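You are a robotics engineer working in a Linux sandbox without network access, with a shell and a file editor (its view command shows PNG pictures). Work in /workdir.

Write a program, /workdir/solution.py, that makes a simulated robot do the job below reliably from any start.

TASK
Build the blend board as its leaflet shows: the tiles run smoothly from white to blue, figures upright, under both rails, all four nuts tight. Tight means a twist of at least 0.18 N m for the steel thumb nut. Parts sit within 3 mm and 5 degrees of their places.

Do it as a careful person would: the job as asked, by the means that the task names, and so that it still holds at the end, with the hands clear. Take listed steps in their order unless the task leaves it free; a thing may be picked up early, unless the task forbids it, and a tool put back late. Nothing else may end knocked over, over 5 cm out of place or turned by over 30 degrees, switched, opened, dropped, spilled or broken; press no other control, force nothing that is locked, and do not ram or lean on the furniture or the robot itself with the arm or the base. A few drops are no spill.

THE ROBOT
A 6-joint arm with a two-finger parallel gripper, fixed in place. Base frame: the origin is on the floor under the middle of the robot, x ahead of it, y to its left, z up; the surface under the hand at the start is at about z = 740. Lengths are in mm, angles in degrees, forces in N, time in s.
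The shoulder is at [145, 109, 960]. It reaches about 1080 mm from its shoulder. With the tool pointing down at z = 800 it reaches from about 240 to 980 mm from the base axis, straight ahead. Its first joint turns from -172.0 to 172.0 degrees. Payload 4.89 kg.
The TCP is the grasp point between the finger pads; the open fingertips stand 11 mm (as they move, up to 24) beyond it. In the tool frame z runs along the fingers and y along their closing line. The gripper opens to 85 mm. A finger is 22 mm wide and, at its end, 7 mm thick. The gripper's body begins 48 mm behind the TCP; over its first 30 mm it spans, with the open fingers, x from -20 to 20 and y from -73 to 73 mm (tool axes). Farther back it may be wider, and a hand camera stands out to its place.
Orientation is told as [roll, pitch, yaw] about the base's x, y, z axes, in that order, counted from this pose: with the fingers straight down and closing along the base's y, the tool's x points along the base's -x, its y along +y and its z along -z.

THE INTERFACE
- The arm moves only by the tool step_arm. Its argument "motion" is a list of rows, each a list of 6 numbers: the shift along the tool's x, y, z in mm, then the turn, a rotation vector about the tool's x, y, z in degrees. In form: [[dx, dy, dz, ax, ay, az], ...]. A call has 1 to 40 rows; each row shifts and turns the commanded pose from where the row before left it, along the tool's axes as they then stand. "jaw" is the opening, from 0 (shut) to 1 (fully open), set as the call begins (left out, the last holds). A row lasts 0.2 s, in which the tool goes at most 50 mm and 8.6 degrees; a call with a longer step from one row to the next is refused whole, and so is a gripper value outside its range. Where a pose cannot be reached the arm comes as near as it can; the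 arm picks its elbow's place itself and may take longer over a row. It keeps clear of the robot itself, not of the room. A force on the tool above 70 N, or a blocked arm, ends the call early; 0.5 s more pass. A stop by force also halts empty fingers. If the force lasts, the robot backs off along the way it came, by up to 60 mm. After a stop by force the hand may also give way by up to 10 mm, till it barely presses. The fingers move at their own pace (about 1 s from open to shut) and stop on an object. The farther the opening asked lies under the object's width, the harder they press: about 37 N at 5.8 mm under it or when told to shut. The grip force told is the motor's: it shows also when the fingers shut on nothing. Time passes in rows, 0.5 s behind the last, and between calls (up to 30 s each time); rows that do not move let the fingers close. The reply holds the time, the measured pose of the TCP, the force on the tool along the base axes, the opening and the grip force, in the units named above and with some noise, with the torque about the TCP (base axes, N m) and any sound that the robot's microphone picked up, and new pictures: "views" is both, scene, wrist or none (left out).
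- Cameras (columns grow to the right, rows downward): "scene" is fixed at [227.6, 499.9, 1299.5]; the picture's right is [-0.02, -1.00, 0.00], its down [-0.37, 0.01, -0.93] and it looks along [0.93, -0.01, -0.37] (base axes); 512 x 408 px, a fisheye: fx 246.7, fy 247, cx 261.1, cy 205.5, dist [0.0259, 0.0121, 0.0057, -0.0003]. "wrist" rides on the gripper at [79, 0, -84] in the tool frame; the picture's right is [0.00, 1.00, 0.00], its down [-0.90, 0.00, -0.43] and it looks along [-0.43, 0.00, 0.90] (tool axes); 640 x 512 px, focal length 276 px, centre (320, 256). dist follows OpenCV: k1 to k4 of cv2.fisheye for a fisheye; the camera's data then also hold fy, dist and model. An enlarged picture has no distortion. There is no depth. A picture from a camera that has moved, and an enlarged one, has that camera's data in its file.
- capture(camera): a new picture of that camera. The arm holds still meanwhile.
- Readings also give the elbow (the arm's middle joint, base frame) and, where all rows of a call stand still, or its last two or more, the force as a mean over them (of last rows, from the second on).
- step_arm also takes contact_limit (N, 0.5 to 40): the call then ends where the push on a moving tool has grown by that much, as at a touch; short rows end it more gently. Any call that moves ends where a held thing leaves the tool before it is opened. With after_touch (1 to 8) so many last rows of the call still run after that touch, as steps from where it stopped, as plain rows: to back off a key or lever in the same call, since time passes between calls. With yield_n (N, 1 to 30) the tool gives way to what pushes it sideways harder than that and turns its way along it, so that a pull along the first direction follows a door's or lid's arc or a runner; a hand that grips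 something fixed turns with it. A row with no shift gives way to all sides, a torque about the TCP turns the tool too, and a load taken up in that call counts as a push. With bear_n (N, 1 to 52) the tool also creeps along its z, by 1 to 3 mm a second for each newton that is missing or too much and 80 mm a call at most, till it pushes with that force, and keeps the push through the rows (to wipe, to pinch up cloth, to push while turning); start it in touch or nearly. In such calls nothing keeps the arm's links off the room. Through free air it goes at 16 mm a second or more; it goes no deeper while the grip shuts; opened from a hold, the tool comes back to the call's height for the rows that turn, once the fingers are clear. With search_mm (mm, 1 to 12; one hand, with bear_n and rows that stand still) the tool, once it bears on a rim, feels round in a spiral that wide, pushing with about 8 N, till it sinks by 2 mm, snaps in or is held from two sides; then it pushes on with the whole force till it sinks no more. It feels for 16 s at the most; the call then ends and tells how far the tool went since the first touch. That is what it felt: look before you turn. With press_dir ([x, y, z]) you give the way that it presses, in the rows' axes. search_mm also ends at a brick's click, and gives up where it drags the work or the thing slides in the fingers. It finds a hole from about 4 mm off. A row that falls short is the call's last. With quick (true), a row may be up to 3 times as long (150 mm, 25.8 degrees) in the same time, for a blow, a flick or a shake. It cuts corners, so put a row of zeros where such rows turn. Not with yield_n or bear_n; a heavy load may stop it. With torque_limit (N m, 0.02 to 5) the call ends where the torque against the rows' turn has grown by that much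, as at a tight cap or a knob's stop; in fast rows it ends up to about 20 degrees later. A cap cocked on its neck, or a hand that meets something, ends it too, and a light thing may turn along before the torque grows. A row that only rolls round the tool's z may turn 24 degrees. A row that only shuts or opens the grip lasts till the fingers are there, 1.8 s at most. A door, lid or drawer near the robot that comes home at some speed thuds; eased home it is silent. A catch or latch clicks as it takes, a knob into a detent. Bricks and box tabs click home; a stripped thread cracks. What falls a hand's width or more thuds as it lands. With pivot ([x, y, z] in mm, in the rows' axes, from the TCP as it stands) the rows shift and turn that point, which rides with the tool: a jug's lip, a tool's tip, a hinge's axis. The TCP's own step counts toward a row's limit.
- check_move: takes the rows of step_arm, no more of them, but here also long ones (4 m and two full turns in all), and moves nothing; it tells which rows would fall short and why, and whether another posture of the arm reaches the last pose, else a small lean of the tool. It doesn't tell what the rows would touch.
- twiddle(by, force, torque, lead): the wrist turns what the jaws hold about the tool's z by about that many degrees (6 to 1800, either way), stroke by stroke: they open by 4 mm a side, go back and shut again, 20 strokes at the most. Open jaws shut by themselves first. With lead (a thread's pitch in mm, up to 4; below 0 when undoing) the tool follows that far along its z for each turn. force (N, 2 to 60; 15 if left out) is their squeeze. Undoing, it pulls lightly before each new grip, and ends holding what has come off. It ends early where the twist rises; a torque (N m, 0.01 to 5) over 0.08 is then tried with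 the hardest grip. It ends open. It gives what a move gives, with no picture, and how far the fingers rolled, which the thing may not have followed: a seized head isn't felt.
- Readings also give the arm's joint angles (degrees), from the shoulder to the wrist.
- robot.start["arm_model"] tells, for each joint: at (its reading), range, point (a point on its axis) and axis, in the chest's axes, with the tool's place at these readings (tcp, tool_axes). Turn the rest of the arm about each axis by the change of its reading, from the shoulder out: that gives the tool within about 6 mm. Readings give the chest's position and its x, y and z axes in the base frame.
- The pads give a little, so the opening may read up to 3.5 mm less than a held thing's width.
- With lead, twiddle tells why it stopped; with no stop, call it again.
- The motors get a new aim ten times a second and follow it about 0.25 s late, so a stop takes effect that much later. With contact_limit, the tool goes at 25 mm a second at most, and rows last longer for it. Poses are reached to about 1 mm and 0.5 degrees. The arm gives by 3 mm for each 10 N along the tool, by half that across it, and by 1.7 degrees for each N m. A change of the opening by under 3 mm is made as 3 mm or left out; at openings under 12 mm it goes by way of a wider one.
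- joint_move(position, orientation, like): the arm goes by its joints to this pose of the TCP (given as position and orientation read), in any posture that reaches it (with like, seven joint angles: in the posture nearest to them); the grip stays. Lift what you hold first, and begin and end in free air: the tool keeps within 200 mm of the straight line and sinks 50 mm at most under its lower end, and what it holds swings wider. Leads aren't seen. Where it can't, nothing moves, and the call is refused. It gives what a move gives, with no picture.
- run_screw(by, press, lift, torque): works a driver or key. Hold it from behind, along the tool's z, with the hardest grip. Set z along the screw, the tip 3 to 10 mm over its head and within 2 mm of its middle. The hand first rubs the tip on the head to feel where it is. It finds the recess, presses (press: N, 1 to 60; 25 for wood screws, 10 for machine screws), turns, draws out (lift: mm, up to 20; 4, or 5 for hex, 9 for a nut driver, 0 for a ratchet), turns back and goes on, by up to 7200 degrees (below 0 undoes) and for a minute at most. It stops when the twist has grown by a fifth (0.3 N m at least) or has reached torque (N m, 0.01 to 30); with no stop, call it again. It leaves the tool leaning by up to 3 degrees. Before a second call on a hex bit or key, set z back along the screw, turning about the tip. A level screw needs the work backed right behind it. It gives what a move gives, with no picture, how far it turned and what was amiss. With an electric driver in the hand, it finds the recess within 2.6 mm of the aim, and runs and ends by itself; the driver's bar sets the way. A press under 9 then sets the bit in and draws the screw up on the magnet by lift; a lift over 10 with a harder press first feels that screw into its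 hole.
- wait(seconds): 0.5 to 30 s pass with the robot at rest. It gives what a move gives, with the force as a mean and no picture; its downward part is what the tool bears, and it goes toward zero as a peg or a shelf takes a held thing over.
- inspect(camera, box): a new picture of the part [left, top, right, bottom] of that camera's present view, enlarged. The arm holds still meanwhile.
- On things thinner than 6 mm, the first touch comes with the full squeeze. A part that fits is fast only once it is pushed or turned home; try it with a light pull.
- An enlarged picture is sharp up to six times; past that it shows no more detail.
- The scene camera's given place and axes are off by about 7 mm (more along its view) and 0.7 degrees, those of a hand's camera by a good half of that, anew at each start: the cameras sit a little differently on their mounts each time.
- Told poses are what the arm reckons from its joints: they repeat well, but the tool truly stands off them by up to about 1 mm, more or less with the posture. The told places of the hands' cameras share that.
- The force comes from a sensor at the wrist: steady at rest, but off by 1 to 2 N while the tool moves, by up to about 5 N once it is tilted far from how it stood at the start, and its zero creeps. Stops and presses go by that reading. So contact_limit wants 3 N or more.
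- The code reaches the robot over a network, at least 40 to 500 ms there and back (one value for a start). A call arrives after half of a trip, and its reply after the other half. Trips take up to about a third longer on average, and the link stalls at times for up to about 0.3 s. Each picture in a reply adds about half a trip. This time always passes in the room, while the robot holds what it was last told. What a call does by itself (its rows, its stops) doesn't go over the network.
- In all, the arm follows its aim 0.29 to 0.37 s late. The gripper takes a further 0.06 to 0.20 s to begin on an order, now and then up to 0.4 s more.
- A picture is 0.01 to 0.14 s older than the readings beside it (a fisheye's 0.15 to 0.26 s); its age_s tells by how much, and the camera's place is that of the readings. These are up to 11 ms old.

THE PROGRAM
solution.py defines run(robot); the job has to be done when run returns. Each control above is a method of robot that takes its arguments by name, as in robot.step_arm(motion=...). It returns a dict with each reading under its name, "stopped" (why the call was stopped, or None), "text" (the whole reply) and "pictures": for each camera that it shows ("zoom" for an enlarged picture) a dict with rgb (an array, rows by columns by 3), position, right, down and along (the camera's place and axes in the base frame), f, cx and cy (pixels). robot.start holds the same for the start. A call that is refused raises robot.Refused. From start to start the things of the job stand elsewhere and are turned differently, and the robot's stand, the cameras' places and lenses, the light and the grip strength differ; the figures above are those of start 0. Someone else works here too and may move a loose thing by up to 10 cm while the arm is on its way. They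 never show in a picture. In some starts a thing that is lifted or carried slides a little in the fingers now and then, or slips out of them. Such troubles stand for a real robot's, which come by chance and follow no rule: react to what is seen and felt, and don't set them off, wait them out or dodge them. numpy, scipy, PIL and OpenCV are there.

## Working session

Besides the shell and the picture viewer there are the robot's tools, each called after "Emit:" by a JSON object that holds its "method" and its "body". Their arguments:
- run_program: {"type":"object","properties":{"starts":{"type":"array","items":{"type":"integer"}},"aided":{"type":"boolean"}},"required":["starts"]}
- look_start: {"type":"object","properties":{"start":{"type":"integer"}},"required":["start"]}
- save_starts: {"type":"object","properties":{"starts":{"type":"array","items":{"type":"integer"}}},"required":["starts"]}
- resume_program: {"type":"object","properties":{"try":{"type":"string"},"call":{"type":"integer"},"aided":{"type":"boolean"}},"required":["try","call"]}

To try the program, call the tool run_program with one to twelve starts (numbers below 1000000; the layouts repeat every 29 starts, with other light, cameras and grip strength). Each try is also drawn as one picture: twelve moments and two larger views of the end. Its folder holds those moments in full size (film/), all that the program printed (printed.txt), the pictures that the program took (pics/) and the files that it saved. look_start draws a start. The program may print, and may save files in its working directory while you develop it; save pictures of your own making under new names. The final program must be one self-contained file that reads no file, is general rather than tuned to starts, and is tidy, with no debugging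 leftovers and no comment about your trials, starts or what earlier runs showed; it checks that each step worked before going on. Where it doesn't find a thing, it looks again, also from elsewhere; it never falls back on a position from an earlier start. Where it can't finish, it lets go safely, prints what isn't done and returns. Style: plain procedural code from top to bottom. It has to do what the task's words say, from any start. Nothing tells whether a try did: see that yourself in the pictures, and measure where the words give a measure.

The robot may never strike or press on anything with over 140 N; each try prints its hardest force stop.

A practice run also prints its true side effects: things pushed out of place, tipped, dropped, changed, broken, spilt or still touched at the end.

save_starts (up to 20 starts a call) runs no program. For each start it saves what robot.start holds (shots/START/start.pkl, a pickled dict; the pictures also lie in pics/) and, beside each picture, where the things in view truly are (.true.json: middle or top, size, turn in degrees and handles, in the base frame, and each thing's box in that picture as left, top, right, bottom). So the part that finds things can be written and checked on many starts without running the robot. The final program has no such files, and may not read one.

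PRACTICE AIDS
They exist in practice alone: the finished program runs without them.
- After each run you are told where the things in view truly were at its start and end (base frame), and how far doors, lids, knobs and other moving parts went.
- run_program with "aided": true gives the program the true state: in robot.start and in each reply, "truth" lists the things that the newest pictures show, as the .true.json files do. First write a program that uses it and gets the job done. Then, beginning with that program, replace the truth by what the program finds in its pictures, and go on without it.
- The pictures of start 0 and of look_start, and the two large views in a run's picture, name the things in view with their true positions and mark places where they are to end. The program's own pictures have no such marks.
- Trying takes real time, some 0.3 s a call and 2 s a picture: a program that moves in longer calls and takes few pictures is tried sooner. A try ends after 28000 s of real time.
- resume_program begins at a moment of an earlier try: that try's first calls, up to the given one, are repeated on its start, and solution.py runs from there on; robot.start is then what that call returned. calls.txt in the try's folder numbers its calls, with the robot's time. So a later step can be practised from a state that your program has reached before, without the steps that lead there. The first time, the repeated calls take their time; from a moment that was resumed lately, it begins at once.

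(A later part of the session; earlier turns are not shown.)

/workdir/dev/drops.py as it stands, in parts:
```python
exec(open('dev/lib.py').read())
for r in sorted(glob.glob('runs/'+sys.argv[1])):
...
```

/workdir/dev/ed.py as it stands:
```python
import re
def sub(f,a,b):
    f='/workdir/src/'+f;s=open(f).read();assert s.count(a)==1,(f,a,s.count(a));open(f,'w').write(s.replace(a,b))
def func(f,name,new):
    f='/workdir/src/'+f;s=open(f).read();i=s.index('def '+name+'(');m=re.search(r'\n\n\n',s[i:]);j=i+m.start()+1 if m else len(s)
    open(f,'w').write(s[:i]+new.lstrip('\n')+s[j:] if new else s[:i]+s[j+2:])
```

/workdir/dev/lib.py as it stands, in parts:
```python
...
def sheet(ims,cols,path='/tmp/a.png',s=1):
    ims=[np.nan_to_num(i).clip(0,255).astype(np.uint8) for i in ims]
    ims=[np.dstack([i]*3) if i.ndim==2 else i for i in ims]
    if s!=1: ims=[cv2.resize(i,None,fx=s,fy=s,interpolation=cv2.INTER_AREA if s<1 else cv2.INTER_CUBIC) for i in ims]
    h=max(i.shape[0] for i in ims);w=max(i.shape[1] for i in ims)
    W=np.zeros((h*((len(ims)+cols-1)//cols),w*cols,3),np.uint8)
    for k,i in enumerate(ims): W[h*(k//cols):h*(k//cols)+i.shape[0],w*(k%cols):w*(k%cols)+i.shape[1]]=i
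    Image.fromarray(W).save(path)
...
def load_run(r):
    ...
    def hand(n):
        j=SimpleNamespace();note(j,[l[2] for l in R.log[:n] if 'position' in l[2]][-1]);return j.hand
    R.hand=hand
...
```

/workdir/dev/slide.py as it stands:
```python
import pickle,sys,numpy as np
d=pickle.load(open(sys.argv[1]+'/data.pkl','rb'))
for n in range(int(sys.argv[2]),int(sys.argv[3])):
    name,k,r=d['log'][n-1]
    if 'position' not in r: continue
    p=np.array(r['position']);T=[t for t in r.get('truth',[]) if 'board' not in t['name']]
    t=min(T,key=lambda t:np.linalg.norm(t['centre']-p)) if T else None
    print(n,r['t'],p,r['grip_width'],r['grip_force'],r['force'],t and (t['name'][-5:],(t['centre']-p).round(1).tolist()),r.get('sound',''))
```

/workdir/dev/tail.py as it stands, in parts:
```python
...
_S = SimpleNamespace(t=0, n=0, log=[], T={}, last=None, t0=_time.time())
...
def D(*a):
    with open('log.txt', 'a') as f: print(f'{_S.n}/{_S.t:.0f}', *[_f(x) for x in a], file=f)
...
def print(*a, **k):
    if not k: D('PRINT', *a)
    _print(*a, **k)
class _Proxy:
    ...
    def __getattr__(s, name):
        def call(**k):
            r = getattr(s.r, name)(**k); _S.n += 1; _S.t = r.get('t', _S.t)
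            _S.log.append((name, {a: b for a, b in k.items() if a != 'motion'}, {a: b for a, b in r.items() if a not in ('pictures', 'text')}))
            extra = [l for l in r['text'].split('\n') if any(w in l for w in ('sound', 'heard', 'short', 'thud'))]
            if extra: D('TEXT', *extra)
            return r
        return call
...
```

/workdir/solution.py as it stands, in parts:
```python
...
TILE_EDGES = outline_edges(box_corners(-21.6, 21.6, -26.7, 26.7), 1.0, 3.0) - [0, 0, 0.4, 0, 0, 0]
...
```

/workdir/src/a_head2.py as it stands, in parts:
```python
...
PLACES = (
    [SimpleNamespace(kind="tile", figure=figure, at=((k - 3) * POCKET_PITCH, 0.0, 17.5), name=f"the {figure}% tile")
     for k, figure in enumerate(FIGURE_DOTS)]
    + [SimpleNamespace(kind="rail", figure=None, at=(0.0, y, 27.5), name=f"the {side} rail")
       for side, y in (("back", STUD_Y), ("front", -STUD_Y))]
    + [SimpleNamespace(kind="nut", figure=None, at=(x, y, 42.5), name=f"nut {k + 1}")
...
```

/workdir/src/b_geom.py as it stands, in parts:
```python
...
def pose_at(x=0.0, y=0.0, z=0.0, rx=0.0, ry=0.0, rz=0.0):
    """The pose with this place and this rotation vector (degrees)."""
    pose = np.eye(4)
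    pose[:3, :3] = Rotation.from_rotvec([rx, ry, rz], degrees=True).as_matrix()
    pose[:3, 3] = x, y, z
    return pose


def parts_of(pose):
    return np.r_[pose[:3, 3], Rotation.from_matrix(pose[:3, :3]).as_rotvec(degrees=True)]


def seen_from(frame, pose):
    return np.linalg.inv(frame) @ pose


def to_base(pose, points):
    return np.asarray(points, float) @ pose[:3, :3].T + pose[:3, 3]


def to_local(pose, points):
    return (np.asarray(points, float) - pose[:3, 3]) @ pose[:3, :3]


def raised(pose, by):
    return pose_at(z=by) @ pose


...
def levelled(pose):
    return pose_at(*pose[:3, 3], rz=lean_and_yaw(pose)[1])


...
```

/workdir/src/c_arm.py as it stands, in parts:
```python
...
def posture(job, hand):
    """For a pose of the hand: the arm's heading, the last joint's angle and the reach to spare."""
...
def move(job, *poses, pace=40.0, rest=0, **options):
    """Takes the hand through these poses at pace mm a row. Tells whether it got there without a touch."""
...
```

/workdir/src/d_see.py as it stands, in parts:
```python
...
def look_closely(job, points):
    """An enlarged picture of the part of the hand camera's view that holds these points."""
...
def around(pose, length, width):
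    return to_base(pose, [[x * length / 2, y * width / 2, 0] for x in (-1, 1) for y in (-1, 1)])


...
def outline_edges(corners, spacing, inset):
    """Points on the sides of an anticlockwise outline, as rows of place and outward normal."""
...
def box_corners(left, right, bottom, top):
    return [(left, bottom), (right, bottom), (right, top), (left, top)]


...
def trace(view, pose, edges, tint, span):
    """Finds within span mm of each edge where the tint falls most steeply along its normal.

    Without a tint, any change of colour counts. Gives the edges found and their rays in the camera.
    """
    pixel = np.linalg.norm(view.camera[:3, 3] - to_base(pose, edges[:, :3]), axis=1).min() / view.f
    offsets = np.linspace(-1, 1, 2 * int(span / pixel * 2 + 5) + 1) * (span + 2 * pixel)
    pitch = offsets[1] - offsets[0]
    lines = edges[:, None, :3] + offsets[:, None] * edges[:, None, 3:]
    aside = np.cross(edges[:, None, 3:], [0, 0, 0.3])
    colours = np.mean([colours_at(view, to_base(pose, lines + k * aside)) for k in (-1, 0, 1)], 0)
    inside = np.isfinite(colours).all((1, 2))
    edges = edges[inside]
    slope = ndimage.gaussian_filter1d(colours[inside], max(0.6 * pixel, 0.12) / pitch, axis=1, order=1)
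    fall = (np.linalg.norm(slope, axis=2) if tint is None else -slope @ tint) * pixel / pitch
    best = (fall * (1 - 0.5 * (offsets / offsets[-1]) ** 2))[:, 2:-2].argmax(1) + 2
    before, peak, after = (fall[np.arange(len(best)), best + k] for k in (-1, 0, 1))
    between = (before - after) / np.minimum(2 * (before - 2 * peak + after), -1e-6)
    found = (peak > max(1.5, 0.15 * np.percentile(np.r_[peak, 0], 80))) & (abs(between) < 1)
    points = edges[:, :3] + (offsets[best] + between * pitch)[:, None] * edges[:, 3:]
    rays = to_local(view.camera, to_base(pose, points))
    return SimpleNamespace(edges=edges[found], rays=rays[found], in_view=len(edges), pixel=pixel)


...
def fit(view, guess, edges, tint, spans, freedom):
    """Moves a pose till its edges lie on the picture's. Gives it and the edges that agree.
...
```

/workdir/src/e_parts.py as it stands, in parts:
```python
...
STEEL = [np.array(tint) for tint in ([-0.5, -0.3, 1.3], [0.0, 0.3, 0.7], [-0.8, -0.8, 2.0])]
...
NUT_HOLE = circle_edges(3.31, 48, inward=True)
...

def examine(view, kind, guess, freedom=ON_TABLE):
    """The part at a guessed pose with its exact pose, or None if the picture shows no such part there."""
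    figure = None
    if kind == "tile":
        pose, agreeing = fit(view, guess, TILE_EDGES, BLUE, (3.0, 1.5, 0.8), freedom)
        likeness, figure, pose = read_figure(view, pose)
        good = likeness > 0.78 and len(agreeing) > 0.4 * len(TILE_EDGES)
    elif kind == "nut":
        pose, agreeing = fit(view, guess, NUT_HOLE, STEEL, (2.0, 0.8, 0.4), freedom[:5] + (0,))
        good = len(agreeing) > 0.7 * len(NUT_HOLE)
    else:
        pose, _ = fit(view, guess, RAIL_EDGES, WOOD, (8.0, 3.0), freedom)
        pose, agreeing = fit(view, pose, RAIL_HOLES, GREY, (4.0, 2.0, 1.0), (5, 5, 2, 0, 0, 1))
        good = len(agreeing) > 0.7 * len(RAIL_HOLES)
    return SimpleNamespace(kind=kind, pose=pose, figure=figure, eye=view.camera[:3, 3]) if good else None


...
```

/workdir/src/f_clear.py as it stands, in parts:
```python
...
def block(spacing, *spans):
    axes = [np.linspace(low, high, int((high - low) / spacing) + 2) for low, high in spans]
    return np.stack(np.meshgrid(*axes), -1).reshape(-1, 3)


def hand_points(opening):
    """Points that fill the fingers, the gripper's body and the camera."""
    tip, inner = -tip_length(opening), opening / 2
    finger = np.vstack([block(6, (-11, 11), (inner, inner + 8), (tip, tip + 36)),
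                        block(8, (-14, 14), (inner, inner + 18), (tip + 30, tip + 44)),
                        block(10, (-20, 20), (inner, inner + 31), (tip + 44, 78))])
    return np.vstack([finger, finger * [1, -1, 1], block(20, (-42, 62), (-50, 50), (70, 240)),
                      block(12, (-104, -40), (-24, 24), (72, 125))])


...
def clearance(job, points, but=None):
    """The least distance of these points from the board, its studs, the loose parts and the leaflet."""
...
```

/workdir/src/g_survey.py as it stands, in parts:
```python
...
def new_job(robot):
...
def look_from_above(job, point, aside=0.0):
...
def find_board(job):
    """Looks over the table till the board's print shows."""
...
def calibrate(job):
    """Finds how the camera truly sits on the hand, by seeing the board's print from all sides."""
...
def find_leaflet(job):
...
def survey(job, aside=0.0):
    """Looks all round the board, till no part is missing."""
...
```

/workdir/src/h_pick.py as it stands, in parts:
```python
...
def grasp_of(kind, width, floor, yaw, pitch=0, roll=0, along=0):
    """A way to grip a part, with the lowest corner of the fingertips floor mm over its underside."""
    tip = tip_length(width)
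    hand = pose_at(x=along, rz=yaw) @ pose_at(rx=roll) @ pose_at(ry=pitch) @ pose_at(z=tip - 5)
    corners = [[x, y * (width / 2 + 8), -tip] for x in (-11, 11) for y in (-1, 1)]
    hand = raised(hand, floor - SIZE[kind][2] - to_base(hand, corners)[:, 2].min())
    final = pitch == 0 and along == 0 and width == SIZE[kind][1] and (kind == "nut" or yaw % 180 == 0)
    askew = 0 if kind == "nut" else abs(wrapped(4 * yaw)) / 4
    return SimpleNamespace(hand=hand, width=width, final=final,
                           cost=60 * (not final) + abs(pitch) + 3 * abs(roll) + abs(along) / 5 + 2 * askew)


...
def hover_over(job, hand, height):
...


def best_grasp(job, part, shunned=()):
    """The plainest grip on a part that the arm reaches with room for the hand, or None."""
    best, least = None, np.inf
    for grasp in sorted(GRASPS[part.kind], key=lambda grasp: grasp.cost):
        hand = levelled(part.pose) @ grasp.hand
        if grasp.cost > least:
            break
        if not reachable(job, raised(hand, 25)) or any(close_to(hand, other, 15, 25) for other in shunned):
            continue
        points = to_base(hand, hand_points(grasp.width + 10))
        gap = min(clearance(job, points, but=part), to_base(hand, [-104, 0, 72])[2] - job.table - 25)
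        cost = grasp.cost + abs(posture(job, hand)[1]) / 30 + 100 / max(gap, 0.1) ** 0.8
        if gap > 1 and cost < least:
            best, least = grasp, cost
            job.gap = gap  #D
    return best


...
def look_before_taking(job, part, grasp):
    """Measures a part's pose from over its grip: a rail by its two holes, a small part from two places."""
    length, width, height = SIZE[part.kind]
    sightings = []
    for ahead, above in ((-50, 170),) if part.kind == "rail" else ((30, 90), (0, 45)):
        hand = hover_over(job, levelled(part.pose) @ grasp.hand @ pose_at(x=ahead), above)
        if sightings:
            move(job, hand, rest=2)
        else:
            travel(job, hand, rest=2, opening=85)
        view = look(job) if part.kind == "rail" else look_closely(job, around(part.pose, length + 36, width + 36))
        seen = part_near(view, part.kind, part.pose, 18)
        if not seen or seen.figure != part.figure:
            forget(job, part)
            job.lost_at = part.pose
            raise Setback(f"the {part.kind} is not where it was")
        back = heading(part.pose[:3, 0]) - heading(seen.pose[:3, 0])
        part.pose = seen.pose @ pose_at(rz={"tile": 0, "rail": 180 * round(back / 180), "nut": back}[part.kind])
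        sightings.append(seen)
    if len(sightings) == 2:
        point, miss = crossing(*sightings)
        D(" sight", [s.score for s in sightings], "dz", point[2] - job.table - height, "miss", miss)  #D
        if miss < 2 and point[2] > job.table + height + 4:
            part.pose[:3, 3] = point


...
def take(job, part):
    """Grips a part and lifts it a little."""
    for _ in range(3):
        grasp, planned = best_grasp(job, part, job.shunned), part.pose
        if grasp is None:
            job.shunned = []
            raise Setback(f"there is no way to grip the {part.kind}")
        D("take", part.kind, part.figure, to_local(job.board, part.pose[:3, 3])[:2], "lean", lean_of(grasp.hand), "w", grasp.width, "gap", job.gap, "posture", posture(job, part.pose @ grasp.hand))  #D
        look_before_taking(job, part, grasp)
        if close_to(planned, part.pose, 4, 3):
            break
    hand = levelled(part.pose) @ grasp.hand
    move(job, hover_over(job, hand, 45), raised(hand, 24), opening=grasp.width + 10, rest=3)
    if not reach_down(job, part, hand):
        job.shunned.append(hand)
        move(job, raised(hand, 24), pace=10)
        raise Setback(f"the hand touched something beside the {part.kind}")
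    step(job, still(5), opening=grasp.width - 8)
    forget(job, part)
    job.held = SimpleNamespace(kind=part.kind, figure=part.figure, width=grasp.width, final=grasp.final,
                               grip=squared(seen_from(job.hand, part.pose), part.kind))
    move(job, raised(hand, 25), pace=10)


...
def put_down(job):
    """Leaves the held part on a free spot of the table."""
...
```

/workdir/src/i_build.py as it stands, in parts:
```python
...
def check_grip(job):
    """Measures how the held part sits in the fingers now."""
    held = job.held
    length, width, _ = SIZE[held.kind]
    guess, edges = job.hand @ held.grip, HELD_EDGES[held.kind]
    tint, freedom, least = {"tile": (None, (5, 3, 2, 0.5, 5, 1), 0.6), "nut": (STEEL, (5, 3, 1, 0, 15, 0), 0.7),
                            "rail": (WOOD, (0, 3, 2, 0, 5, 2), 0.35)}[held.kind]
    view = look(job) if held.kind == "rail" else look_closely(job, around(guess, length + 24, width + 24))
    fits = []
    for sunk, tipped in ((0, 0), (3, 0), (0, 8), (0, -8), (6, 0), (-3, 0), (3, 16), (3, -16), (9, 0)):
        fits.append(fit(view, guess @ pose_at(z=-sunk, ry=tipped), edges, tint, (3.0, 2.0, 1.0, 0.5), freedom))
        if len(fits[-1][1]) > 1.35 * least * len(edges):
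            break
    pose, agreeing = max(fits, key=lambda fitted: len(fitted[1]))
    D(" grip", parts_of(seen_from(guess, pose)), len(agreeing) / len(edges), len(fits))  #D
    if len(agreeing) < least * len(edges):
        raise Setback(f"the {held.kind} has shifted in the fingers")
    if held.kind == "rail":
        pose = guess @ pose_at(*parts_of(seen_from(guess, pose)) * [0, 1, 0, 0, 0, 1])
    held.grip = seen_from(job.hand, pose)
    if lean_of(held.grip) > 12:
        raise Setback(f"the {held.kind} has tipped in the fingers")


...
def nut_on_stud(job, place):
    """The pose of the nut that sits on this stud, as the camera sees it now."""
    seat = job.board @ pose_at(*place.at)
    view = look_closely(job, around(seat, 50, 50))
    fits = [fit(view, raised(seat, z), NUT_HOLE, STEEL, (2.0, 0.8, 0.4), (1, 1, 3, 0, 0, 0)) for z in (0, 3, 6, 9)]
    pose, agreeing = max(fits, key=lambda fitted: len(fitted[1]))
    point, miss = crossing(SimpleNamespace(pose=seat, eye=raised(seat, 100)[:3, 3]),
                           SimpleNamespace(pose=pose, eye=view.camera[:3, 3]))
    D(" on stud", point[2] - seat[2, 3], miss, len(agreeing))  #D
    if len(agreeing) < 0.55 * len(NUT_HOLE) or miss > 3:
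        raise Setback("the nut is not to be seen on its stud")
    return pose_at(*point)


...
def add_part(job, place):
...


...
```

```bash
cd /workdir; cat runs/0*/log.txt | grep " board \[" | sed 's/.*board \[//; s/\].*//' | awk '{if ($1*$1+$2*$2>4) print}' | head; python3 - <<'E'
import sys;sys.path.insert(0,'dev')
from ed import *
sub('e_parts.py','''def examine(''','''def fit_nut(view, guess, freedom):
    """Fits a nut by its hole. Its bright top mirrors the room, so several tints are tried."""
    fits = [fit(view, guess, NUT_HOLE, tint, (2.5, 1.2, 0.6, 0.4), (*freedom[:5], 0)) for tint in (*STEEL, None)]
    return max(fits, key=lambda fitted: len(fitted[1]))


def examine(''')
sub('e_parts.py','fit(view, guess, NUT_HOLE, STEEL, (2.0, 0.8, 0.4), freedom[:5] + (0,))','fit_nut(view, guess, freedom)')
sub('i_build.py','fit(view, raised(seat, z), NUT_HOLE, STEEL, (2.0, 0.8, 0.4), (1, 1, 3, 0, 0, 0))','fit_nut(view, raised(seat, z), (1, 1, 3, 0, 0, 0))')
sub('i_build.py','"nut": (STEEL, (5','"nut": (None, (5')
sub('i_build.py','''        fits.append(fit(view, guess @ pose_at(z=-sunk, ry=tipped), edges, tint, (3.0, 2.0, 1.0, 0.5), freedom))
''','''        start = guess @ pose_at(z=-sunk, ry=tipped)
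        fits.append(fit_nut(view, start, freedom) if held.kind == "nut" else
                    fit(view, start, edges, tint, (3.0, 2.0, 1.0, 0.5), freedom))
''')
sub('f_clear.py','''block(6, (-11, 11), (inner, inner + 8), (tip, tip + 36)),
''','''block(6, (-11, 11), (inner, inner + 8), (tip, tip + 4)),
                        block(7, (-11, 11), (inner, inner + 12.5), (tip + 8, tip + 30)),
''')
sub('h_pick.py','''        points = to_base(hand, hand_points(grasp.width + 10))
        gap = min(clearance(job, points, but=part), to_base(hand, [-104, 0, 72])[2] - job.table - 25)
        cost = grasp.cost + abs(posture(job, hand)[1]) / 30 + 100 / max(gap, 0.1) ** 0.8
        if gap > 1 and cost < least:
''','''        gap = room_for(job, part, grasp)
        cost = grasp.cost + abs(posture(job, hand)[1]) / 30 + 100 / max(gap - 3.5, 0.1) ** 0.8
        if gap > 4 and cost < least:
''')
sub('h_pick.py','''def best_grasp(''','''def room_for(job, part, grasp):
    """The room round a hand that grips the part in this way."""
    hand = levelled(part.pose) @ grasp.hand
    return min(clearance(job, to_base(hand, hand_points(grasp.width)), but=part),
               to_base(hand, [-104, 0, 72])[2] - job.table - 20)


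def best_grasp(''')
sub('h_pick.py','''    move(job, hover_over(job, hand, 45), raised(hand, 24), opening=grasp.width + 10, rest=3)
''','''    opening = grasp.width + np.clip(room_for(job, part, grasp), 5, 10)
    move(job, hover_over(job, hand, 45), raised(hand, 24), opening=opening, rest=3)
''')
sub('h_pick.py','''        hand = hover_over(job, levelled(part.pose) @ grasp.hand @ pose_at(x=ahead), above)
''','''        middle = pose_at(x=-grasp.along) @ grasp.hand
        hand = hover_over(job, levelled(part.pose) @ middle @ pose_at(x=ahead), above)
''')
sub('h_pick.py','hand=hand, width=width, final=final,','hand=hand, width=width, along=along, final=final,')
E
python3 - <<'E'
s=open('/workdir/dev/tail.py').read()
s=s.replace('''            r = getattr(s.r, name)(**k);''','''            j = s.__dict__.get('job')
            if name == 'step_arm' and DROP and j and j.held and 'contact_limit' not in k:
                d = np.linalg.norm(np.array(k['motion'])[:, :3], axis=1)
                if not hasattr(_S, 'rng'): _S.rng = np.random.default_rng(int(abs(j.board[0, 3]) * 1000))
                hit = np.nonzero(_S.rng.random(len(d)) < d / DROP)[0]
                if len(hit) and hit[0] > 0:
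                    i = hit[0]; s.r.step_arm(motion=k['motion'][:i + 1]); _S.n += 1; _S.log.append(('step_arm', {}, {}))
                    k = dict(motion=[[0] * 6] * 2, jaw=(j.held.width + 7) / 85); D('INJECT', j.held.kind)
            r = getattr(s.r, name)(**k);''')
s=s.replace("if extra: D('TEXT', *extra)","if extra: D('TEXT', *extra)\n            if name == 'twiddle' and r['stopped']: _S.log[-1][2]['text'] = r['text']")
open('/workdir/dev/tail.py','w').write(s)
E
cat > dev/droptest.py <<'E'
DROP=0
def _run(robot):
    job = new_job(robot); robot.job = job
    find_board(job) and find_leaflet(job) and calibrate(job) and find_leaflet(job)
    survey(job)
    global DROP
    for place in PLACES:
        DROP = 900 if place.kind=='tile' else 400
        try:
            if job.held: put_down(job)
            job.lost_at=None
            if [part for part in job.loose if (part.kind, part.figure) == (place.kind, place.figure)]: add_part(job, place)
        except Setback as e:
            print(place.name, e)
            if job.lost_at is not None and not job.held:
                p=job.lost_at[:3,3]
                for aside in (0,60,-60):
                    look_from_above(job,p,aside); look_closely(job,around(pose_at(p[0],p[1],770),200,200))
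E
dev/build.sh dev/tail.py dev/droptest.py
```

```text
807 13.1 762 0.00 0.00 -88
-4.81 0.20 0.16 0.04
-10.0 -0.08 0.07 -0.01
14.9 0.06 0.09 0.03
-3.81 -0.34 -0.08 0.03
2.91 0.01 0.03 -0.05
-3.80 0.37 0.13 0.07
2.88 -0.80 -1.66 -0.02
721 -310 762 -0.00 -0.00 -136
-1.29 2.94 0.28 1.17
```

Emit:
{"method": "run_program", "body": {"starts": [12,13,15,16,17,18], "aided": true}}

```text
start 12: the program ran to its end; ended at 647 s after 315 calls; force stops 0; side effects: none; picture: runs/013_start12/film.png
truly, at the start (base frame, mm): blend board middle [860.0, -72.0, 772.0], turned -94.0 degrees; canvas tile middle [671.0, -122.0, 749.0], turned 171.0 degrees; canvas tile middle [830.0, 224.0, 749.0], turned 105.0 degrees; canvas tile middle [912.0, -374.0, 749.0], turned -48.0 degrees; canvas tile middle [937.0, 187.0, 749.0], turned 67.0 degrees; canvas tile middle [673.0, -278.0, 749.0], turned -172.0 degrees; canvas tile middle [686.0, 268.0, 749.0], turned 111.0 degrees; canvas tile middle [905.0, 270.0, 749.0], turned -11.0 degrees; clamp rail middle [981.0, -70.0, 745.0], turned -89.0 degrees; clamp rail middle [748.0, -69.0, 745.0], turned -89.0 degrees; steel thumb nut middle [671.0, 88.0, 747.0], turned 7.0 degrees; steel thumb nut middle [632.0, -20.0, 747.0], turned 147.0 degrees; steel thumb nut middle [759.0, -359.0, 747.0], turned -13.0 degrees
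truly, at the end (base frame, mm): blend board middle [859.0, -71.0, 772.0], turned -94.0 degrees; canvas tile middle [875.0, 69.0, 771.0], turned -94.0 degrees; canvas tile middle [872.0, 22.0, 771.0], turned -94.0 degrees; canvas tile middle [820.0, -382.0, 749.0], turned -52.0 degrees; canvas tile middle [866.0, -72.0, 771.0], turned -94.0 degrees; canvas tile middle [864.0, -118.0, 771.0], turned -94.0 degrees; canvas tile middle [861.0, -165.0, 771.0], turned -94.0 degrees; canvas tile middle [898.0, 219.0, 749.0], turned -24.0 degrees; clamp rail middle [1009.0, -68.0, 745.0], turned -89.0 degrees; clamp rail middle [750.0, -70.0, 745.0], turned -89.0 degrees; steel thumb nut middle [842.0, 112.0, 803.0], turned 159.0 degrees; steel thumb nut middle [819.0, -251.0, 803.0], turned 15.0 degrees; white pot lid middle [831.0, -486.0, 746.0], turned -90.0 degrees; blue pot lid middle [755.0, -486.0, 746.0], turned -90.0 degrees; small retarder jar middle [907.0, -486.0, 771.0], turned -90.0 degrees; small mist bottle middle [983.0, -486.0, 777.0], turned -90.0 degrees
the 35% tile the tile is not where it was
the 95% tile the tile is not in the fingers
the back rail the rail is not in the fingers
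the front rail the rail is not in the fingers
nut 2 the nut is not in the fingers

start 13: the program ran to its end; ended at 833 s after 345 calls; force stops 0; side effects: none; picture: runs/013_start13/film.png
truly, at the start (base frame, mm): blend board middle [850.0, -105.0, 772.0], turned -85.0 degrees; canvas tile middle [711.0, -379.0, 749.0], turned -99.0 degrees; canvas tile middle [556.0, 136.0, 749.0], turned -175.0 degrees; canvas tile middle [644.0, -185.0, 749.0], turned -172.0 degrees; canvas tile middle [1012.0, 228.0, 749.0], turned -108.0 degrees; canvas tile middle [488.0, -294.0, 749.0], turned 117.0 degrees; canvas tile middle [847.0, 184.0, 749.0], turned -59.0 degrees; canvas tile middle [637.0, 64.0, 749.0], turned 61.0 degrees; clamp rail middle [985.0, -120.0, 745.0], turned 87.0 degrees; clamp rail middle [707.0, -133.0, 745.0], turned -89.0 degrees; steel thumb nut middle [698.0, 237.0, 747.0], turned -54.0 degrees; steel thumb nut middle [614.0, -115.0, 747.0], turned -38.0 degrees; steel thumb nut middle [829.0, -432.0, 747.0], turned -131.0 degrees; steel thumb nut middle [1017.0, -426.0, 747.0], turned 130.0 degrees
truly, at the end (base frame, mm): blend board middle [849.0, -105.0, 772.0], turned -85.0 degrees; canvas tile middle [843.0, 36.0, 771.0], turned -85.0 degrees; canvas tile middle [847.0, -10.0, 771.0], turned -85.0 degrees; canvas tile middle [851.0, -57.0, 771.0], turned -84.0 degrees; canvas tile middle [863.0, -105.0, 775.0], turned -79.0 degrees; canvas tile middle [501.0, -234.0, 749.0], turned 111.0 degrees; canvas tile middle [865.0, -198.0, 771.0], turned -85.0 degrees; canvas tile middle [869.0, -245.0, 771.0], turned -85.0 degrees; clamp rail middle [892.0, -101.0, 789.0], turned 95.0 degrees; clamp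 rail middle [764.0, -100.0, 745.0], turned -84.0 degrees; steel thumb nut middle [848.0, -396.0, 747.0], turned -124.0 degrees; steel thumb nut middle [777.0, -362.0, 747.0], turned -143.0 degrees; small retarder jar middle [857.0, -536.0, 771.0], turned -90.0 degrees; white pot lid middle [781.0, -536.0, 746.0], turned -90.0 degrees; blue pot lid middle [705.0, -536.0, 746.0], turned -90.0 degrees; small mist bottle middle [933.0, -536.0, 777.0], turned -90.0 degrees
the 50% tile the tile is not in the fingers
the 65% tile the tile is not where it was
the front rail the rail is not in the fingers
nut 2 the nut is not in the fingers
nut 4 the nut is not in the fingers

start 15: the program ran to its end; ended at 753 s after 330 calls; force stops 0; side effects: none; picture: runs/013_start15/film.png
truly, at the start (base frame, mm): blend board middle [857.0, -167.0, 772.0], turned -91.0 degrees; canvas tile middle [863.0, -515.0, 749.0], turned 80.0 degrees; canvas tile middle [635.0, -129.0, 749.0], turned -28.0 degrees; canvas tile middle [639.0, -504.0, 749.0], turned 6.0 degrees; canvas tile middle [696.0, 182.0, 749.0], turned -24.0 degrees; canvas tile middle [747.0, -414.0, 749.0], turned 88.0 degrees; canvas tile middle [658.0, 66.0, 749.0], turned -62.0 degrees; canvas tile middle [997.0, 192.0, 749.0], turned 89.0 degrees; clamp rail middle [976.0, -135.0, 745.0], turned -87.0 degrees; clamp rail middle [750.0, -160.0, 745.0], turned -90.0 degrees; steel thumb nut middle [844.0, 97.0, 747.0], turned 75.0 degrees; steel thumb nut middle [699.0, -106.0, 747.0], turned -165.0 degrees; steel thumb nut middle [626.0, -235.0, 747.0], turned -134.0 degrees; steel thumb nut middle [667.0, -354.0, 747.0], turned -92.0 degrees
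truly, at the end (base frame, mm): blend board middle [856.0, -167.0, 772.0], turned -91.0 degrees; canvas tile middle [818.0, -492.0, 749.0], turned 84.0 degrees; canvas tile middle [674.0, -125.0, 758.0], turned -50.0 degrees; canvas tile middle [863.0, -120.0, 771.0], turned -91.0 degrees; canvas tile middle [696.0, 182.0, 749.0], turned -24.0 degrees; canvas tile middle [746.0, -410.0, 749.0], turned 101.0 degrees; canvas tile middle [862.0, -261.0, 771.0], turned -91.0 degrees; canvas tile middle [861.0, -307.0, 771.0], turned -91.0 degrees; clamp rail middle [900.0, -167.0, 785.0], turned -91.0 degrees; clamp rail middle [828.0, -166.0, 785.0], turned -91.0 degrees; steel thumb nut middle [699.0, -106.0, 747.0], turned -165.0 degrees; steel thumb nut middle [666.0, -257.0, 747.0], turned -127.0 degrees; steel thumb nut middle [683.0, -331.0, 750.0], turned -89.0 degrees
the 5% tile the tile is not in the fingers
the 20% tile the tile is not in the fingers
the 50% tile the tile is not in the fingers
the 65% tile the tile is not in the fingers
nut 2 the nut is not in the fingers
nut 3 the nut is not where it was
nut 4 the nut is not in the fingers

start 16: the program ran to its end; ended at 677 s after 334 calls; force stops 0; side effects: none; picture: runs/013_start16/film.png
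truly, at the start (base frame, mm): blend board middle [847.0, -19.0, 772.0], turned -90.0 degrees; canvas tile middle [751.0, -320.0, 749.0], turned -130.0 degrees; canvas tile middle [1036.0, 95.0, 749.0], turned -9.0 degrees; canvas tile middle [604.0, -219.0, 749.0], turned 127.0 degrees; canvas tile middle [679.0, 292.0, 749.0], turned -1.0 degrees; canvas tile middle [1016.0, -283.0, 749.0], turned -71.0 degrees; canvas tile middle [858.0, 246.0, 749.0], turned 160.0 degrees; canvas tile middle [1025.0, 294.0, 749.0], turned -108.0 degrees; clamp rail middle [974.0, -30.0, 745.0], turned -92.0 degrees; clamp rail middle [750.0, -13.0, 745.0], turned -90.0 degrees; steel thumb nut middle [738.0, 227.0, 747.0], turned -23.0 degrees; steel thumb nut middle [935.0, 298.0, 747.0], turned 28.0 degrees; steel thumb nut middle [658.0, -118.0, 747.0], turned -63.0 degrees; steel thumb nut middle [885.0, -323.0, 747.0], turned -101.0 degrees
truly, at the end (base frame, mm): blend board middle [847.0, -19.0, 772.0], turned -90.0 degrees; canvas tile middle [854.0, 123.0, 771.0], turned -90.0 degrees; canvas tile middle [939.0, 88.0, 749.0], turned 2.0 degrees; canvas tile middle [854.0, 29.0, 771.0], turned -90.0 degrees; canvas tile middle [853.0, -19.0, 771.0], turned -90.0 degrees; canvas tile middle [941.0, -313.0, 749.0], turned -72.0 degrees; canvas tile middle [853.0, -112.0, 771.0], turned -90.0 degrees; canvas tile middle [853.0, -160.0, 771.0], turned -90.0 degrees; clamp rail middle [863.0, -19.0, 793.0], turned -93.0 degrees; clamp rail middle [819.0, -18.0, 785.0], turned -90.0 degrees; steel thumb nut middle [747.0, -116.0, 747.0], turned 28.0 degrees; steel thumb nut middle [889.0, -201.0, 803.0], turned -74.0 degrees
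the 20% tile the tile is not in the fingers
the 65% tile the tile is not where it was
the back rail the rail is not in the fingers
nut 1 the nut is not in the fingers
nut 4 the nut is not in the fingers

start 17: the program ran to its end; ended at 494 s after 233 calls; force stops 0; side effects: none; picture: runs/013_start17/film.png
truly, at the start (base frame, mm): blend board middle [658.0, -137.0, 772.0], turned -93.0 degrees; canvas tile middle [523.0, -431.0, 749.0], turned 93.0 degrees; canvas tile middle [455.0, -18.0, 749.0], turned -65.0 degrees; canvas tile middle [791.0, -502.0, 749.0], turned 139.0 degrees; canvas tile middle [679.0, 178.0, 749.0], turned 154.0 degrees; canvas tile middle [666.0, -456.0, 749.0], turned -50.0 degrees; canvas tile middle [900.0, 72.0, 749.0], turned -23.0 degrees; canvas tile middle [340.0, 106.0, 749.0], turned 167.0 degrees; clamp rail middle [778.0, -142.0, 745.0], turned -91.0 degrees; clamp rail middle [550.0, -160.0, 745.0], turned -90.0 degrees; steel thumb nut middle [461.0, 91.0, 747.0], turned -32.0 degrees; steel thumb nut middle [666.0, 97.0, 747.0], turned 3.0 degrees; steel thumb nut middle [490.0, -207.0, 747.0], turned 131.0 degrees; steel thumb nut middle [598.0, -442.0, 747.0], turned -89.0 degrees
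truly, at the end (base frame, mm): blend board middle [658.0, -137.0, 772.0], turned -93.0 degrees; canvas tile middle [502.0, -76.0, 749.0], turned -92.0 degrees; canvas tile middle [455.0, -18.0, 749.0], turned -65.0 degrees; canvas tile middle [667.0, -90.0, 771.0], turned -93.0 degrees; canvas tile middle [666.0, -20.0, 775.0], turned -144.0 degrees; canvas tile middle [666.0, -403.0, 749.0], turned -56.0 degrees; canvas tile middle [652.0, -180.0, 775.0], turned -91.0 degrees; canvas tile middle [658.0, -279.0, 771.0], turned -93.0 degrees; clamp rail middle [778.0, -141.0, 745.0], turned -90.0 degrees; clamp rail middle [549.0, -136.0, 745.0], turned -91.0 degrees; steel thumb nut middle [461.0, 91.0, 747.0], turned -32.0 degrees; steel thumb nut middle [490.0, -207.0, 747.0], turned 131.0 degrees; steel thumb nut middle [598.0, -442.0, 747.0], turned -89.0 degrees
the 5% tile the tile has tipped in the fingers
the 20% tile the tile is not in the fingers
the 50% tile the tile is not in the fingers
the 65% tile the tile is not in the fingers
the 80% tile the tile is not in the fingers
the back rail the rail is not in the fingers
the front rail the rail is not in the fingers
nut 1 there is no way to grip the nut
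nut 2 there is no way to grip the nut
nut 3 there is no way to grip the nut
nut 4 there is no way to grip the nut

start 18: the program ran to its end; ended at 788 s after 357 calls; force stops 0; side effects: none; picture: runs/013_start18/film.png
truly, at the start (base frame, mm): blend board middle [813.0, 38.0, 772.0], turned -96.0 degrees; canvas tile middle [494.0, -80.0, 749.0], turned 31.0 degrees; canvas tile middle [769.0, 311.0, 749.0], turned -105.0 degrees; canvas tile middle [731.0, -275.0, 749.0], turned -117.0 degrees; canvas tile middle [887.0, 294.0, 749.0], turned 113.0 degrees; canvas tile middle [602.0, -111.0, 749.0], turned 70.0 degrees; canvas tile middle [641.0, 328.0, 749.0], turned 32.0 degrees; canvas tile middle [996.0, 308.0, 749.0], turned 28.0 degrees; clamp rail middle [959.0, 13.0, 745.0], turned -84.0 degrees; clamp rail middle [700.0, 40.0, 745.0], turned -90.0 degrees; steel thumb nut middle [555.0, 346.0, 747.0], turned 177.0 degrees; steel thumb nut middle [480.0, 278.0, 747.0], turned -164.0 degrees; steel thumb nut middle [624.0, 19.0, 747.0], turned -82.0 degrees; steel thumb nut middle [844.0, -275.0, 747.0], turned 132.0 degrees
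truly, at the end (base frame, mm): blend board middle [813.0, 39.0, 772.0], turned -96.0 degrees; canvas tile middle [834.0, 178.0, 771.0], turned -96.0 degrees; canvas tile middle [829.0, 132.0, 771.0], turned -96.0 degrees; canvas tile middle [731.0, -275.0, 749.0], turned -111.0 degrees; canvas tile middle [819.0, 38.0, 771.0], turned -96.0 degrees; canvas tile middle [815.0, -8.0, 771.0], turned -96.0 degrees; canvas tile middle [810.0, -55.0, 771.0], turned -96.0 degrees; canvas tile middle [805.0, -103.0, 771.0], turned -96.0 degrees; clamp rail middle [938.0, 23.0, 745.0], turned -86.0 degrees; clamp rail middle [700.0, 39.0, 745.0], turned -90.0 degrees; steel thumb nut middle [765.0, -139.0, 803.0], turned 179.0 degrees; steel thumb nut middle [628.0, -8.0, 747.0], turned 45.0 degrees; steel thumb nut middle [837.0, -147.0, 803.0], turned 153.0 degrees; white pot lid middle [781.0, -386.0, 746.0], turned -90.0 degrees; blue pot lid middle [705.0, -386.0, 746.0], turned -90.0 degrees; small retarder jar middle [857.0, -386.0, 771.0], turned -90.0 degrees
the 35% tile the tile is not in the fingers
the back rail the rail is not in the fingers
the front rail the rail is not in the fingers
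nut 1 the nut is not in the fingers
```

```bash
cd /workdir; grep " board \[" runs/01[123]*/log.txt | grep -v mount| sed 's/:.*board \[/ /; s/\].*//' | awk '{if ($2*$2+$3*$3>4) print}' | head; cat > dev/tilts.py <<'E'
exec(open('dev/lib.py').read())
for r in sorted(glob.glob('runs/'+sys.argv[1])):
    R=load_run(r);seen=[]
    inj=[(int(l.split('/')[0]),l.split()[-1]) for l in R.lines if 'INJECT' in l]
    for n,kind in inj:
        p=np.array(R.log[n][2]['position'])
        T=[t for x in R.log[n+1:n+10] for t in x[2].get('truth',[]) if kind in t['name']]
        old=[t for x in R.log[:n] for t in x[2].get('truth',[])]
        T=[t for t in T if not any(o['name']==t['name'] and np.linalg.norm(np.subtract(o['centre'],t['centre']))<2 for o in old)] or T
        t=min(T,key=lambda t:np.linalg.norm(np.array(t['centre'])[:2]-p[:2])) if T else None
        print(r[5:],n,kind,to_local(R.job.board,p).round(),t and (to_local(R.job.board,t['centre']).round(),t['tilt']))
E
python3 dev/tilts.py '013*'; grep -B8 -A2 "tipped" runs/013_start17/log.txt | cut -c1-150;  grep -A6 "front rail" runs/013_start17/log.txt | cut -c1-150; grep "scan nut" runs/013_start17/log.txt
```

```text
013_start12 211 rail [-10. 106.  86.] (array([-13., 141., -18.]), 180)
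013_start12 230 rail [   4. -117.   24.] (array([   4., -117.,  -18.]), 0)
013_start12 269 nut [114. 168.  65.] (array([110., 205., -16.]), 180)
013_start13 146 tile [ 8. -3. 78.] (array([ 2.,  9., 12.]), 0)
013_start13 245 rail [-11. -90.  92.] (array([-12., -90., -18.]), 0)
013_start13 282 nut [289. -35.  58.] (array([291., -34., -16.]), 0)
013_start13 334 nut [217. -93.  64.] (array([ 250., -102.,  -16.]), 180)
013_start15 59 tile [332. -48.  49.] (array([327., -42., -13.]), 0)
013_start15 79 tile [ -38. -180.   54.] (array([ -39., -190.,   -4.]), 21)
013_start15 122 tile [-347. -173.   11.] (array([-346., -171.,  -13.]), 0)
013_start15 142 tile [ 248. -113.   73.] (array([ 245., -115.,  -13.]), 0)
013_start15 288 nut [ 189. -195.   72.] (array([ 167., -179.,  -12.]), 37)
013_start15 319 nut [  93. -197.   59.] (array([  93., -196.,  -15.]), 0)
013_start16 85 tile [-117.   78.   62.] (array([-108.,   85.,  -14.]), 0)
013_start16 227 rail [-3. 33. 80.] (array([-3., 10., 30.]), 90)
013_start16 266 nut [-178. -114.   94.] (array([-179., -112.,  -16.]), 0)
013_start16 323 nut [ 141. -115.   70.] (array([  97., -106.,  -16.]), 180)
013_start17 73 tile [ -52. -167.   53.] (array([ -52., -167.,  -14.]), 0)
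013_start17 118 tile [-113.   -8.   94.] (array([-116.,   -6.,   12.]), 0)
013_start17 138 tile [270.  12.  91.] (array([266.,  13., -14.]), 0)
013_start17 158 tile [ 46. -11.  83.] (array([ 44., -12.,  12.]), 0)
013_start17 202 rail [ -1. 112.  70.] (array([ -1., 112., -18.]), 0)
013_start17 222 rail [  3. -80.  93.] (array([   5., -117.,  -18.]), 180)
013_start18 109 tile [319. -58.  93.] (array([319., -58., -14.]), 0)
013_start18 247 rail [  3. 119.  92.] (array([  2., 118., -18.]), 0)
013_start18 267 rail [  10. -120.   70.] (array([  10., -121.,  -18.]), 0)
013_start18 287 nut [  21. -176.   50.] (array([  64., -187.,  -16.]), 180)
51/95  scan tile 0.96 [-227 -338] 95 True
52/95  scan tile 0.68 [-93 1.00] None False
52/95 take tile 5 [301 -128] lean 0.00 w 54 gap 22.6 posture [-55 32.1 297]
56/106  sight [0.92 0.91] dz -0.08 miss 0.03
62/125  board [-0.10 0.10 -0.11 -0.01] 252 106
65/131  refine [0.05 0.11 0.02 -0.05] 360
66/131  grip [-0.54 0.98 -0.21 -0.41 0.37 0.23] 0.96 1
72/143  grip [1.01 -0.29 -3.50 0.33 -13.3 0.32] 0.64 9
72/143 PRINT the 5% tile the tile has tipped in the fingers
73/143 INJECT tile
74/149 PRINT the 20% tile the tile is not in the fingers
223/476 PRINT the front rail the rail is not in the fingers
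233/493 PRINT nut 1 there is no way to grip the nut
233/493 PRINT nut 2 there is no way to grip the nut
233/493 PRINT nut 3 there is no way to grip the nut
233/493 PRINT nut 4 there is no way to grip the nut
233/493 END real 384 cpu 21.4
31/64  scan nut 0.81 [-234 -11.0] None True
39/76  scan nut 0.91 [308 -52] None True
40/76  scan nut 0.68 [179 38.0] None True
44/83  scan nut 0.81 [79 -173] None True
48/89  scan nut 0.82 [-217 -215] None True
```

```bash
cd /workdir; python3 dev/slide.py runs/013_start17 57 74 | cut -c1-220; cat > dev/t1.py <<'E'
exec(open('dev/lib.py').read())
R=load_run('013_start17')
ims=[R.view(n).rgb for n in (66,72,40)]
for n in range(66,73):
    l=R.log[n-1]; print(n,l[0],l[1],(l[2]['stopped'] or '')[:60],[(t['centre'],t['tilt']) for t in l[2]['truth'] if 'tile' in t['name'] and t['centre'][2]>755])
ims+=[load_run('013_start12').view(274).rgb,load_run('013_start15').view(293).rgb,load_run('013_start16').view(231).rgb]
sheet(ims,3,s=.8)
E
python3 dev/t1.py
```

```text
57 108.6 [ 524.  -429.6  789.6] 64.4 0.0 [-0.1, 0.0, 0.1] (' tile', [-1.0, -1.4, -40.6]) 
58 112.6 [ 524.  -429.8  765.5] 64.4 0.0 [-1.1, 0.0, 0.4] (' tile', [-1.0, -1.2, -16.5]) 
59 115.2 [ 524.1 -429.8  765.9] 54.1 35.9 [-0.8, 0.0, 0.5] (' tile', [-0.1, -1.2, -16.9]) 
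60 117.2 [ 524.1 -429.4  790.1] 54.1 35.7 [0.1, 0.3, -0.7] (' tile', [-0.1, -1.6, -17.1]) 
61 125.3 [ 653.9 -181.1  845.5] 54.1 35.7 [-0.2, 0.0, 0.1] (' tile', [0.1, 0.1, -16.5]) 
63 129.0 [672.3   2.7 840.2] 54.1 36.1 [0.0, -0.3, 0.1] (' tile', [1.7, 2.3, -17.2]) 
64 131.4 [672.    2.7 816.8] 54.1 36.7 [0.1, 0.4, 0.2] (' tile', [2.0, 2.3, -16.8]) 
67 134.1 [671.2   2.3 813.6] 54.1 36.2 [0.2, 0.2, -0.1] (' tile', [1.8, 1.7, -16.6]) 
68 135.7 [670.9   2.6 814.4] 54.1 36.2 [-0.6, 0.4, 0.0] (' tile', [2.1, 1.4, -16.4]) 
69 137.3 [670.7   1.7 814.5] 54.1 36.1 [0.2, 0.3, -0.8] (' tile', [2.3, 1.3, -16.5]) 
70 140.1 [670.4   1.9 800.4] 54.1 35.9 [0.3, 0.1, -0.4] (' tile', [1.6, 2.1, -16.4]) 
71 143.1 [670.5   1.8 794. ] 54.1 36.4 [-0.3, 0.2, -0.4] (' tile', [1.5, 2.2, -17.0]) 
66 inspect {'camera': 'wrist', 'box': [206, 230, 422, 403]}  [([674.0, 5.0, 800.0], 8)]
67 step_arm {}  [([673.0, 4.0, 797.0], 8)]
68 step_arm {}  [([673.0, 4.0, 798.0], 7)]
69 step_arm {}  [([673.0, 3.0, 798.0], 7)]
70 step_arm {'contact_limit': 4}  [([672.0, 4.0, 784.0], 7)]
71 step_arm {'contact_limit': 4}  [([672.0, 4.0, 777.0], 7)]
72 inspect {'camera': 'wrist', 'box': [204, 232, 419, 404]}  [([672.0, 4.0, 777.0], 7)]
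```

View /tmp/a.png

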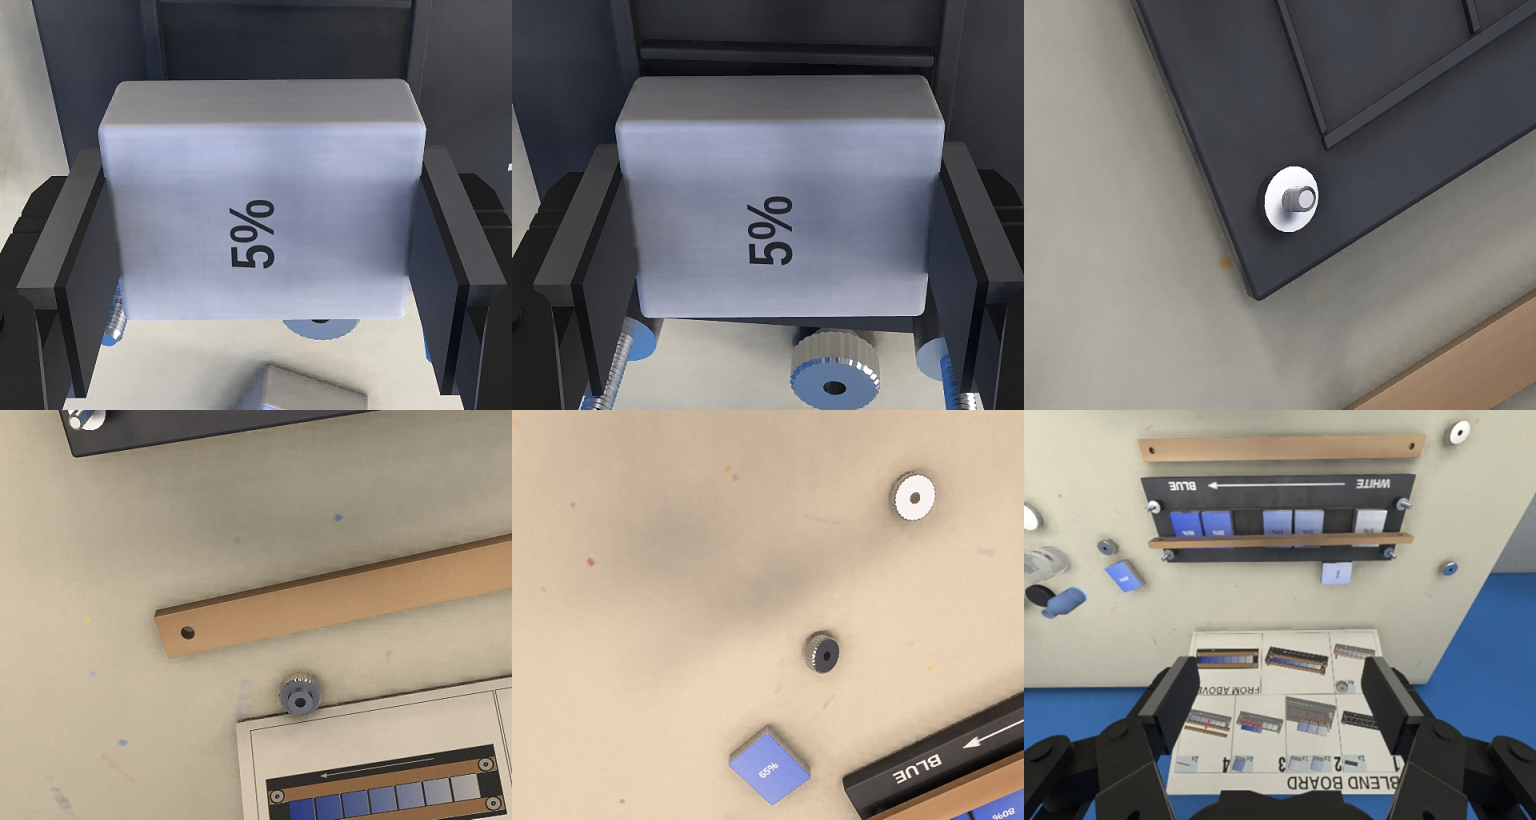

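```bash
cd /workdir; cat > dev/t5.py <<'E'
exec(open('dev/lib.py').read())
# held tile pictures: guess from the nominal grip
src=open('src/d_see.py').read()
data=[]
for r in sorted(glob.glob('runs/01[23]_*')):
    R=load_run(r);fig=None
    for l in R.lines:
        w=l.split()
        if len(w)>3 and w[1]=='take': fig=w[3] if w[2]=='tile' else None
        if len(w)>1 and w[1]=='grip' and fig in('5','20','35','95'): data.append((r,int(w[0].split('/')[0]),fig,R))
print(len(data))
top=TILE_EDGES[abs(TILE_EDGES[:,0])>13]
low=outline_edges(box_corners(-21.8,21.8,-26.7,26.7),1.0,3.0)-[0,0,17.3,0,0,0]; low=low[low[:,3]<-.5]
for thr in (0.15,0.05):
  exec(src.replace('0.15 * np.perc',f'{thr} * np.perc'))
  for name,edges in (('top',top),('both',np.vstack([top,low]))):
    out=[]
    for r,n,fig,R in data:
        v=R.view(n);g=R.hand(n)@pose_at(z=-7.7)
        p,a=fit(v,g,edges,None,(3,2,1,.5),(5,3,2,.5,5,1))
        out.append([len(a)/len(edges),*parts_of(seen_from(g,p))])
    out=np.array(out);print(thr,name);print(np.percentile(out,[0,2,10,50,90,98,100],axis=0))
    print([(data[i][0][5:],data[i][1],data[i][2]) for i in np.argsort(out[:,0])[:5]])
E
python3 dev/t5.py
```

```text
100
0.15 top
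[[  0.22  -2.75  -1.53  -5.51  -0.27 -19.69  -1.89]
 [  0.55  -2.3   -1.25  -4.45  -0.23 -12.63  -0.27]
 [  0.66  -2.07  -1.09  -1.93  -0.17  -1.26  -0.12]
 [  0.96  -0.66  -0.23  -0.37  -0.    -0.07   0.02]
 [  1.     1.58   1.06   0.32   0.2    0.54   0.2 ]
 [  1.     2.32   1.31   0.96   0.29   2.24   0.34]
 [  1.     2.34   1.8    2.48   0.53   2.54   0.58]]
[('012_start8', 89, '20'), ('012_start3', 96, '20'), ('012_start8', 94, '20'), ('012_start4', 88, '20'), ('013_start17', 72, '5')]
0.15 both
[[ 0.47 -3.94 -1.95 -6.86 -0.44 -4.99 -0.43]
 [ 0.62 -2.44 -1.82 -6.48 -0.35 -3.38 -0.27]
 [ 0.71 -1.09 -1.19 -3.95 -0.29 -2.81 -0.18]
 [ 0.88  0.71 -0.19 -2.42  0.03 -1.27  0.03]
 [ 0.94  3.05  1.16 -0.41  0.16 -0.33  0.23]
 [ 0.95  3.9   1.55  1.76  0.31  1.34  0.41]
 [ 0.96  4.58  1.9   5.55  0.42  3.39  0.57]]
[('012_start3', 215, '95'), ('012_start3', 96, '20'), ('012_start3', 91, '20'), ('012_start5', 90, '20'), ('012_start4', 88, '20')]
0.05 top
[[  0.46  -2.72  -1.28  -5.51  -0.41 -19.92  -0.29]
 [  0.6   -2.3   -1.24  -4.45  -0.26  -8.57  -0.25]
 [  0.71  -2.06  -1.06  -1.78  -0.19  -4.27  -0.11]
 [  0.99  -0.67  -0.22  -0.39  -0.    -0.11   0.03]
 [  1.     1.58   1.06   0.32   0.21   0.54   0.2 ]
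 [  1.     2.32   1.31   0.8    0.29   2.14   0.34]
 [  1.     2.34   1.78   2.32   0.4    2.54   0.53]]
[('012_start3', 96, '20'), ('012_start4', 88, '20'), ('012_start8', 89, '20'), ('012_start8', 94, '20'), ('013_start16', 110, '35')]
0.05 both
[[ 0.48 -4.14 -1.9  -6.88 -0.49 -5.08 -0.41]
 [ 0.66 -2.55 -1.68 -6.47 -0.37 -4.13 -0.27]
 [ 0.73 -1.24 -1.19 -3.81 -0.24 -2.75 -0.18]
 [ 0.94  0.68 -0.24 -2.37  0.02 -1.25  0.01]
 [ 0.98  3.04  1.1  -0.42  0.18 -0.22  0.25]
 [ 0.99  3.89  1.47  1.57  0.37  2.52  0.43]
 [ 1.    4.56  1.58  4.23  0.49  5.75  2.35]]
[('012_start3', 215, '95'), ('012_start3', 91, '20'), ('012_start5', 90, '20'), ('012_start8', 89, '20'), ('012_start8', 94, '20')]
```

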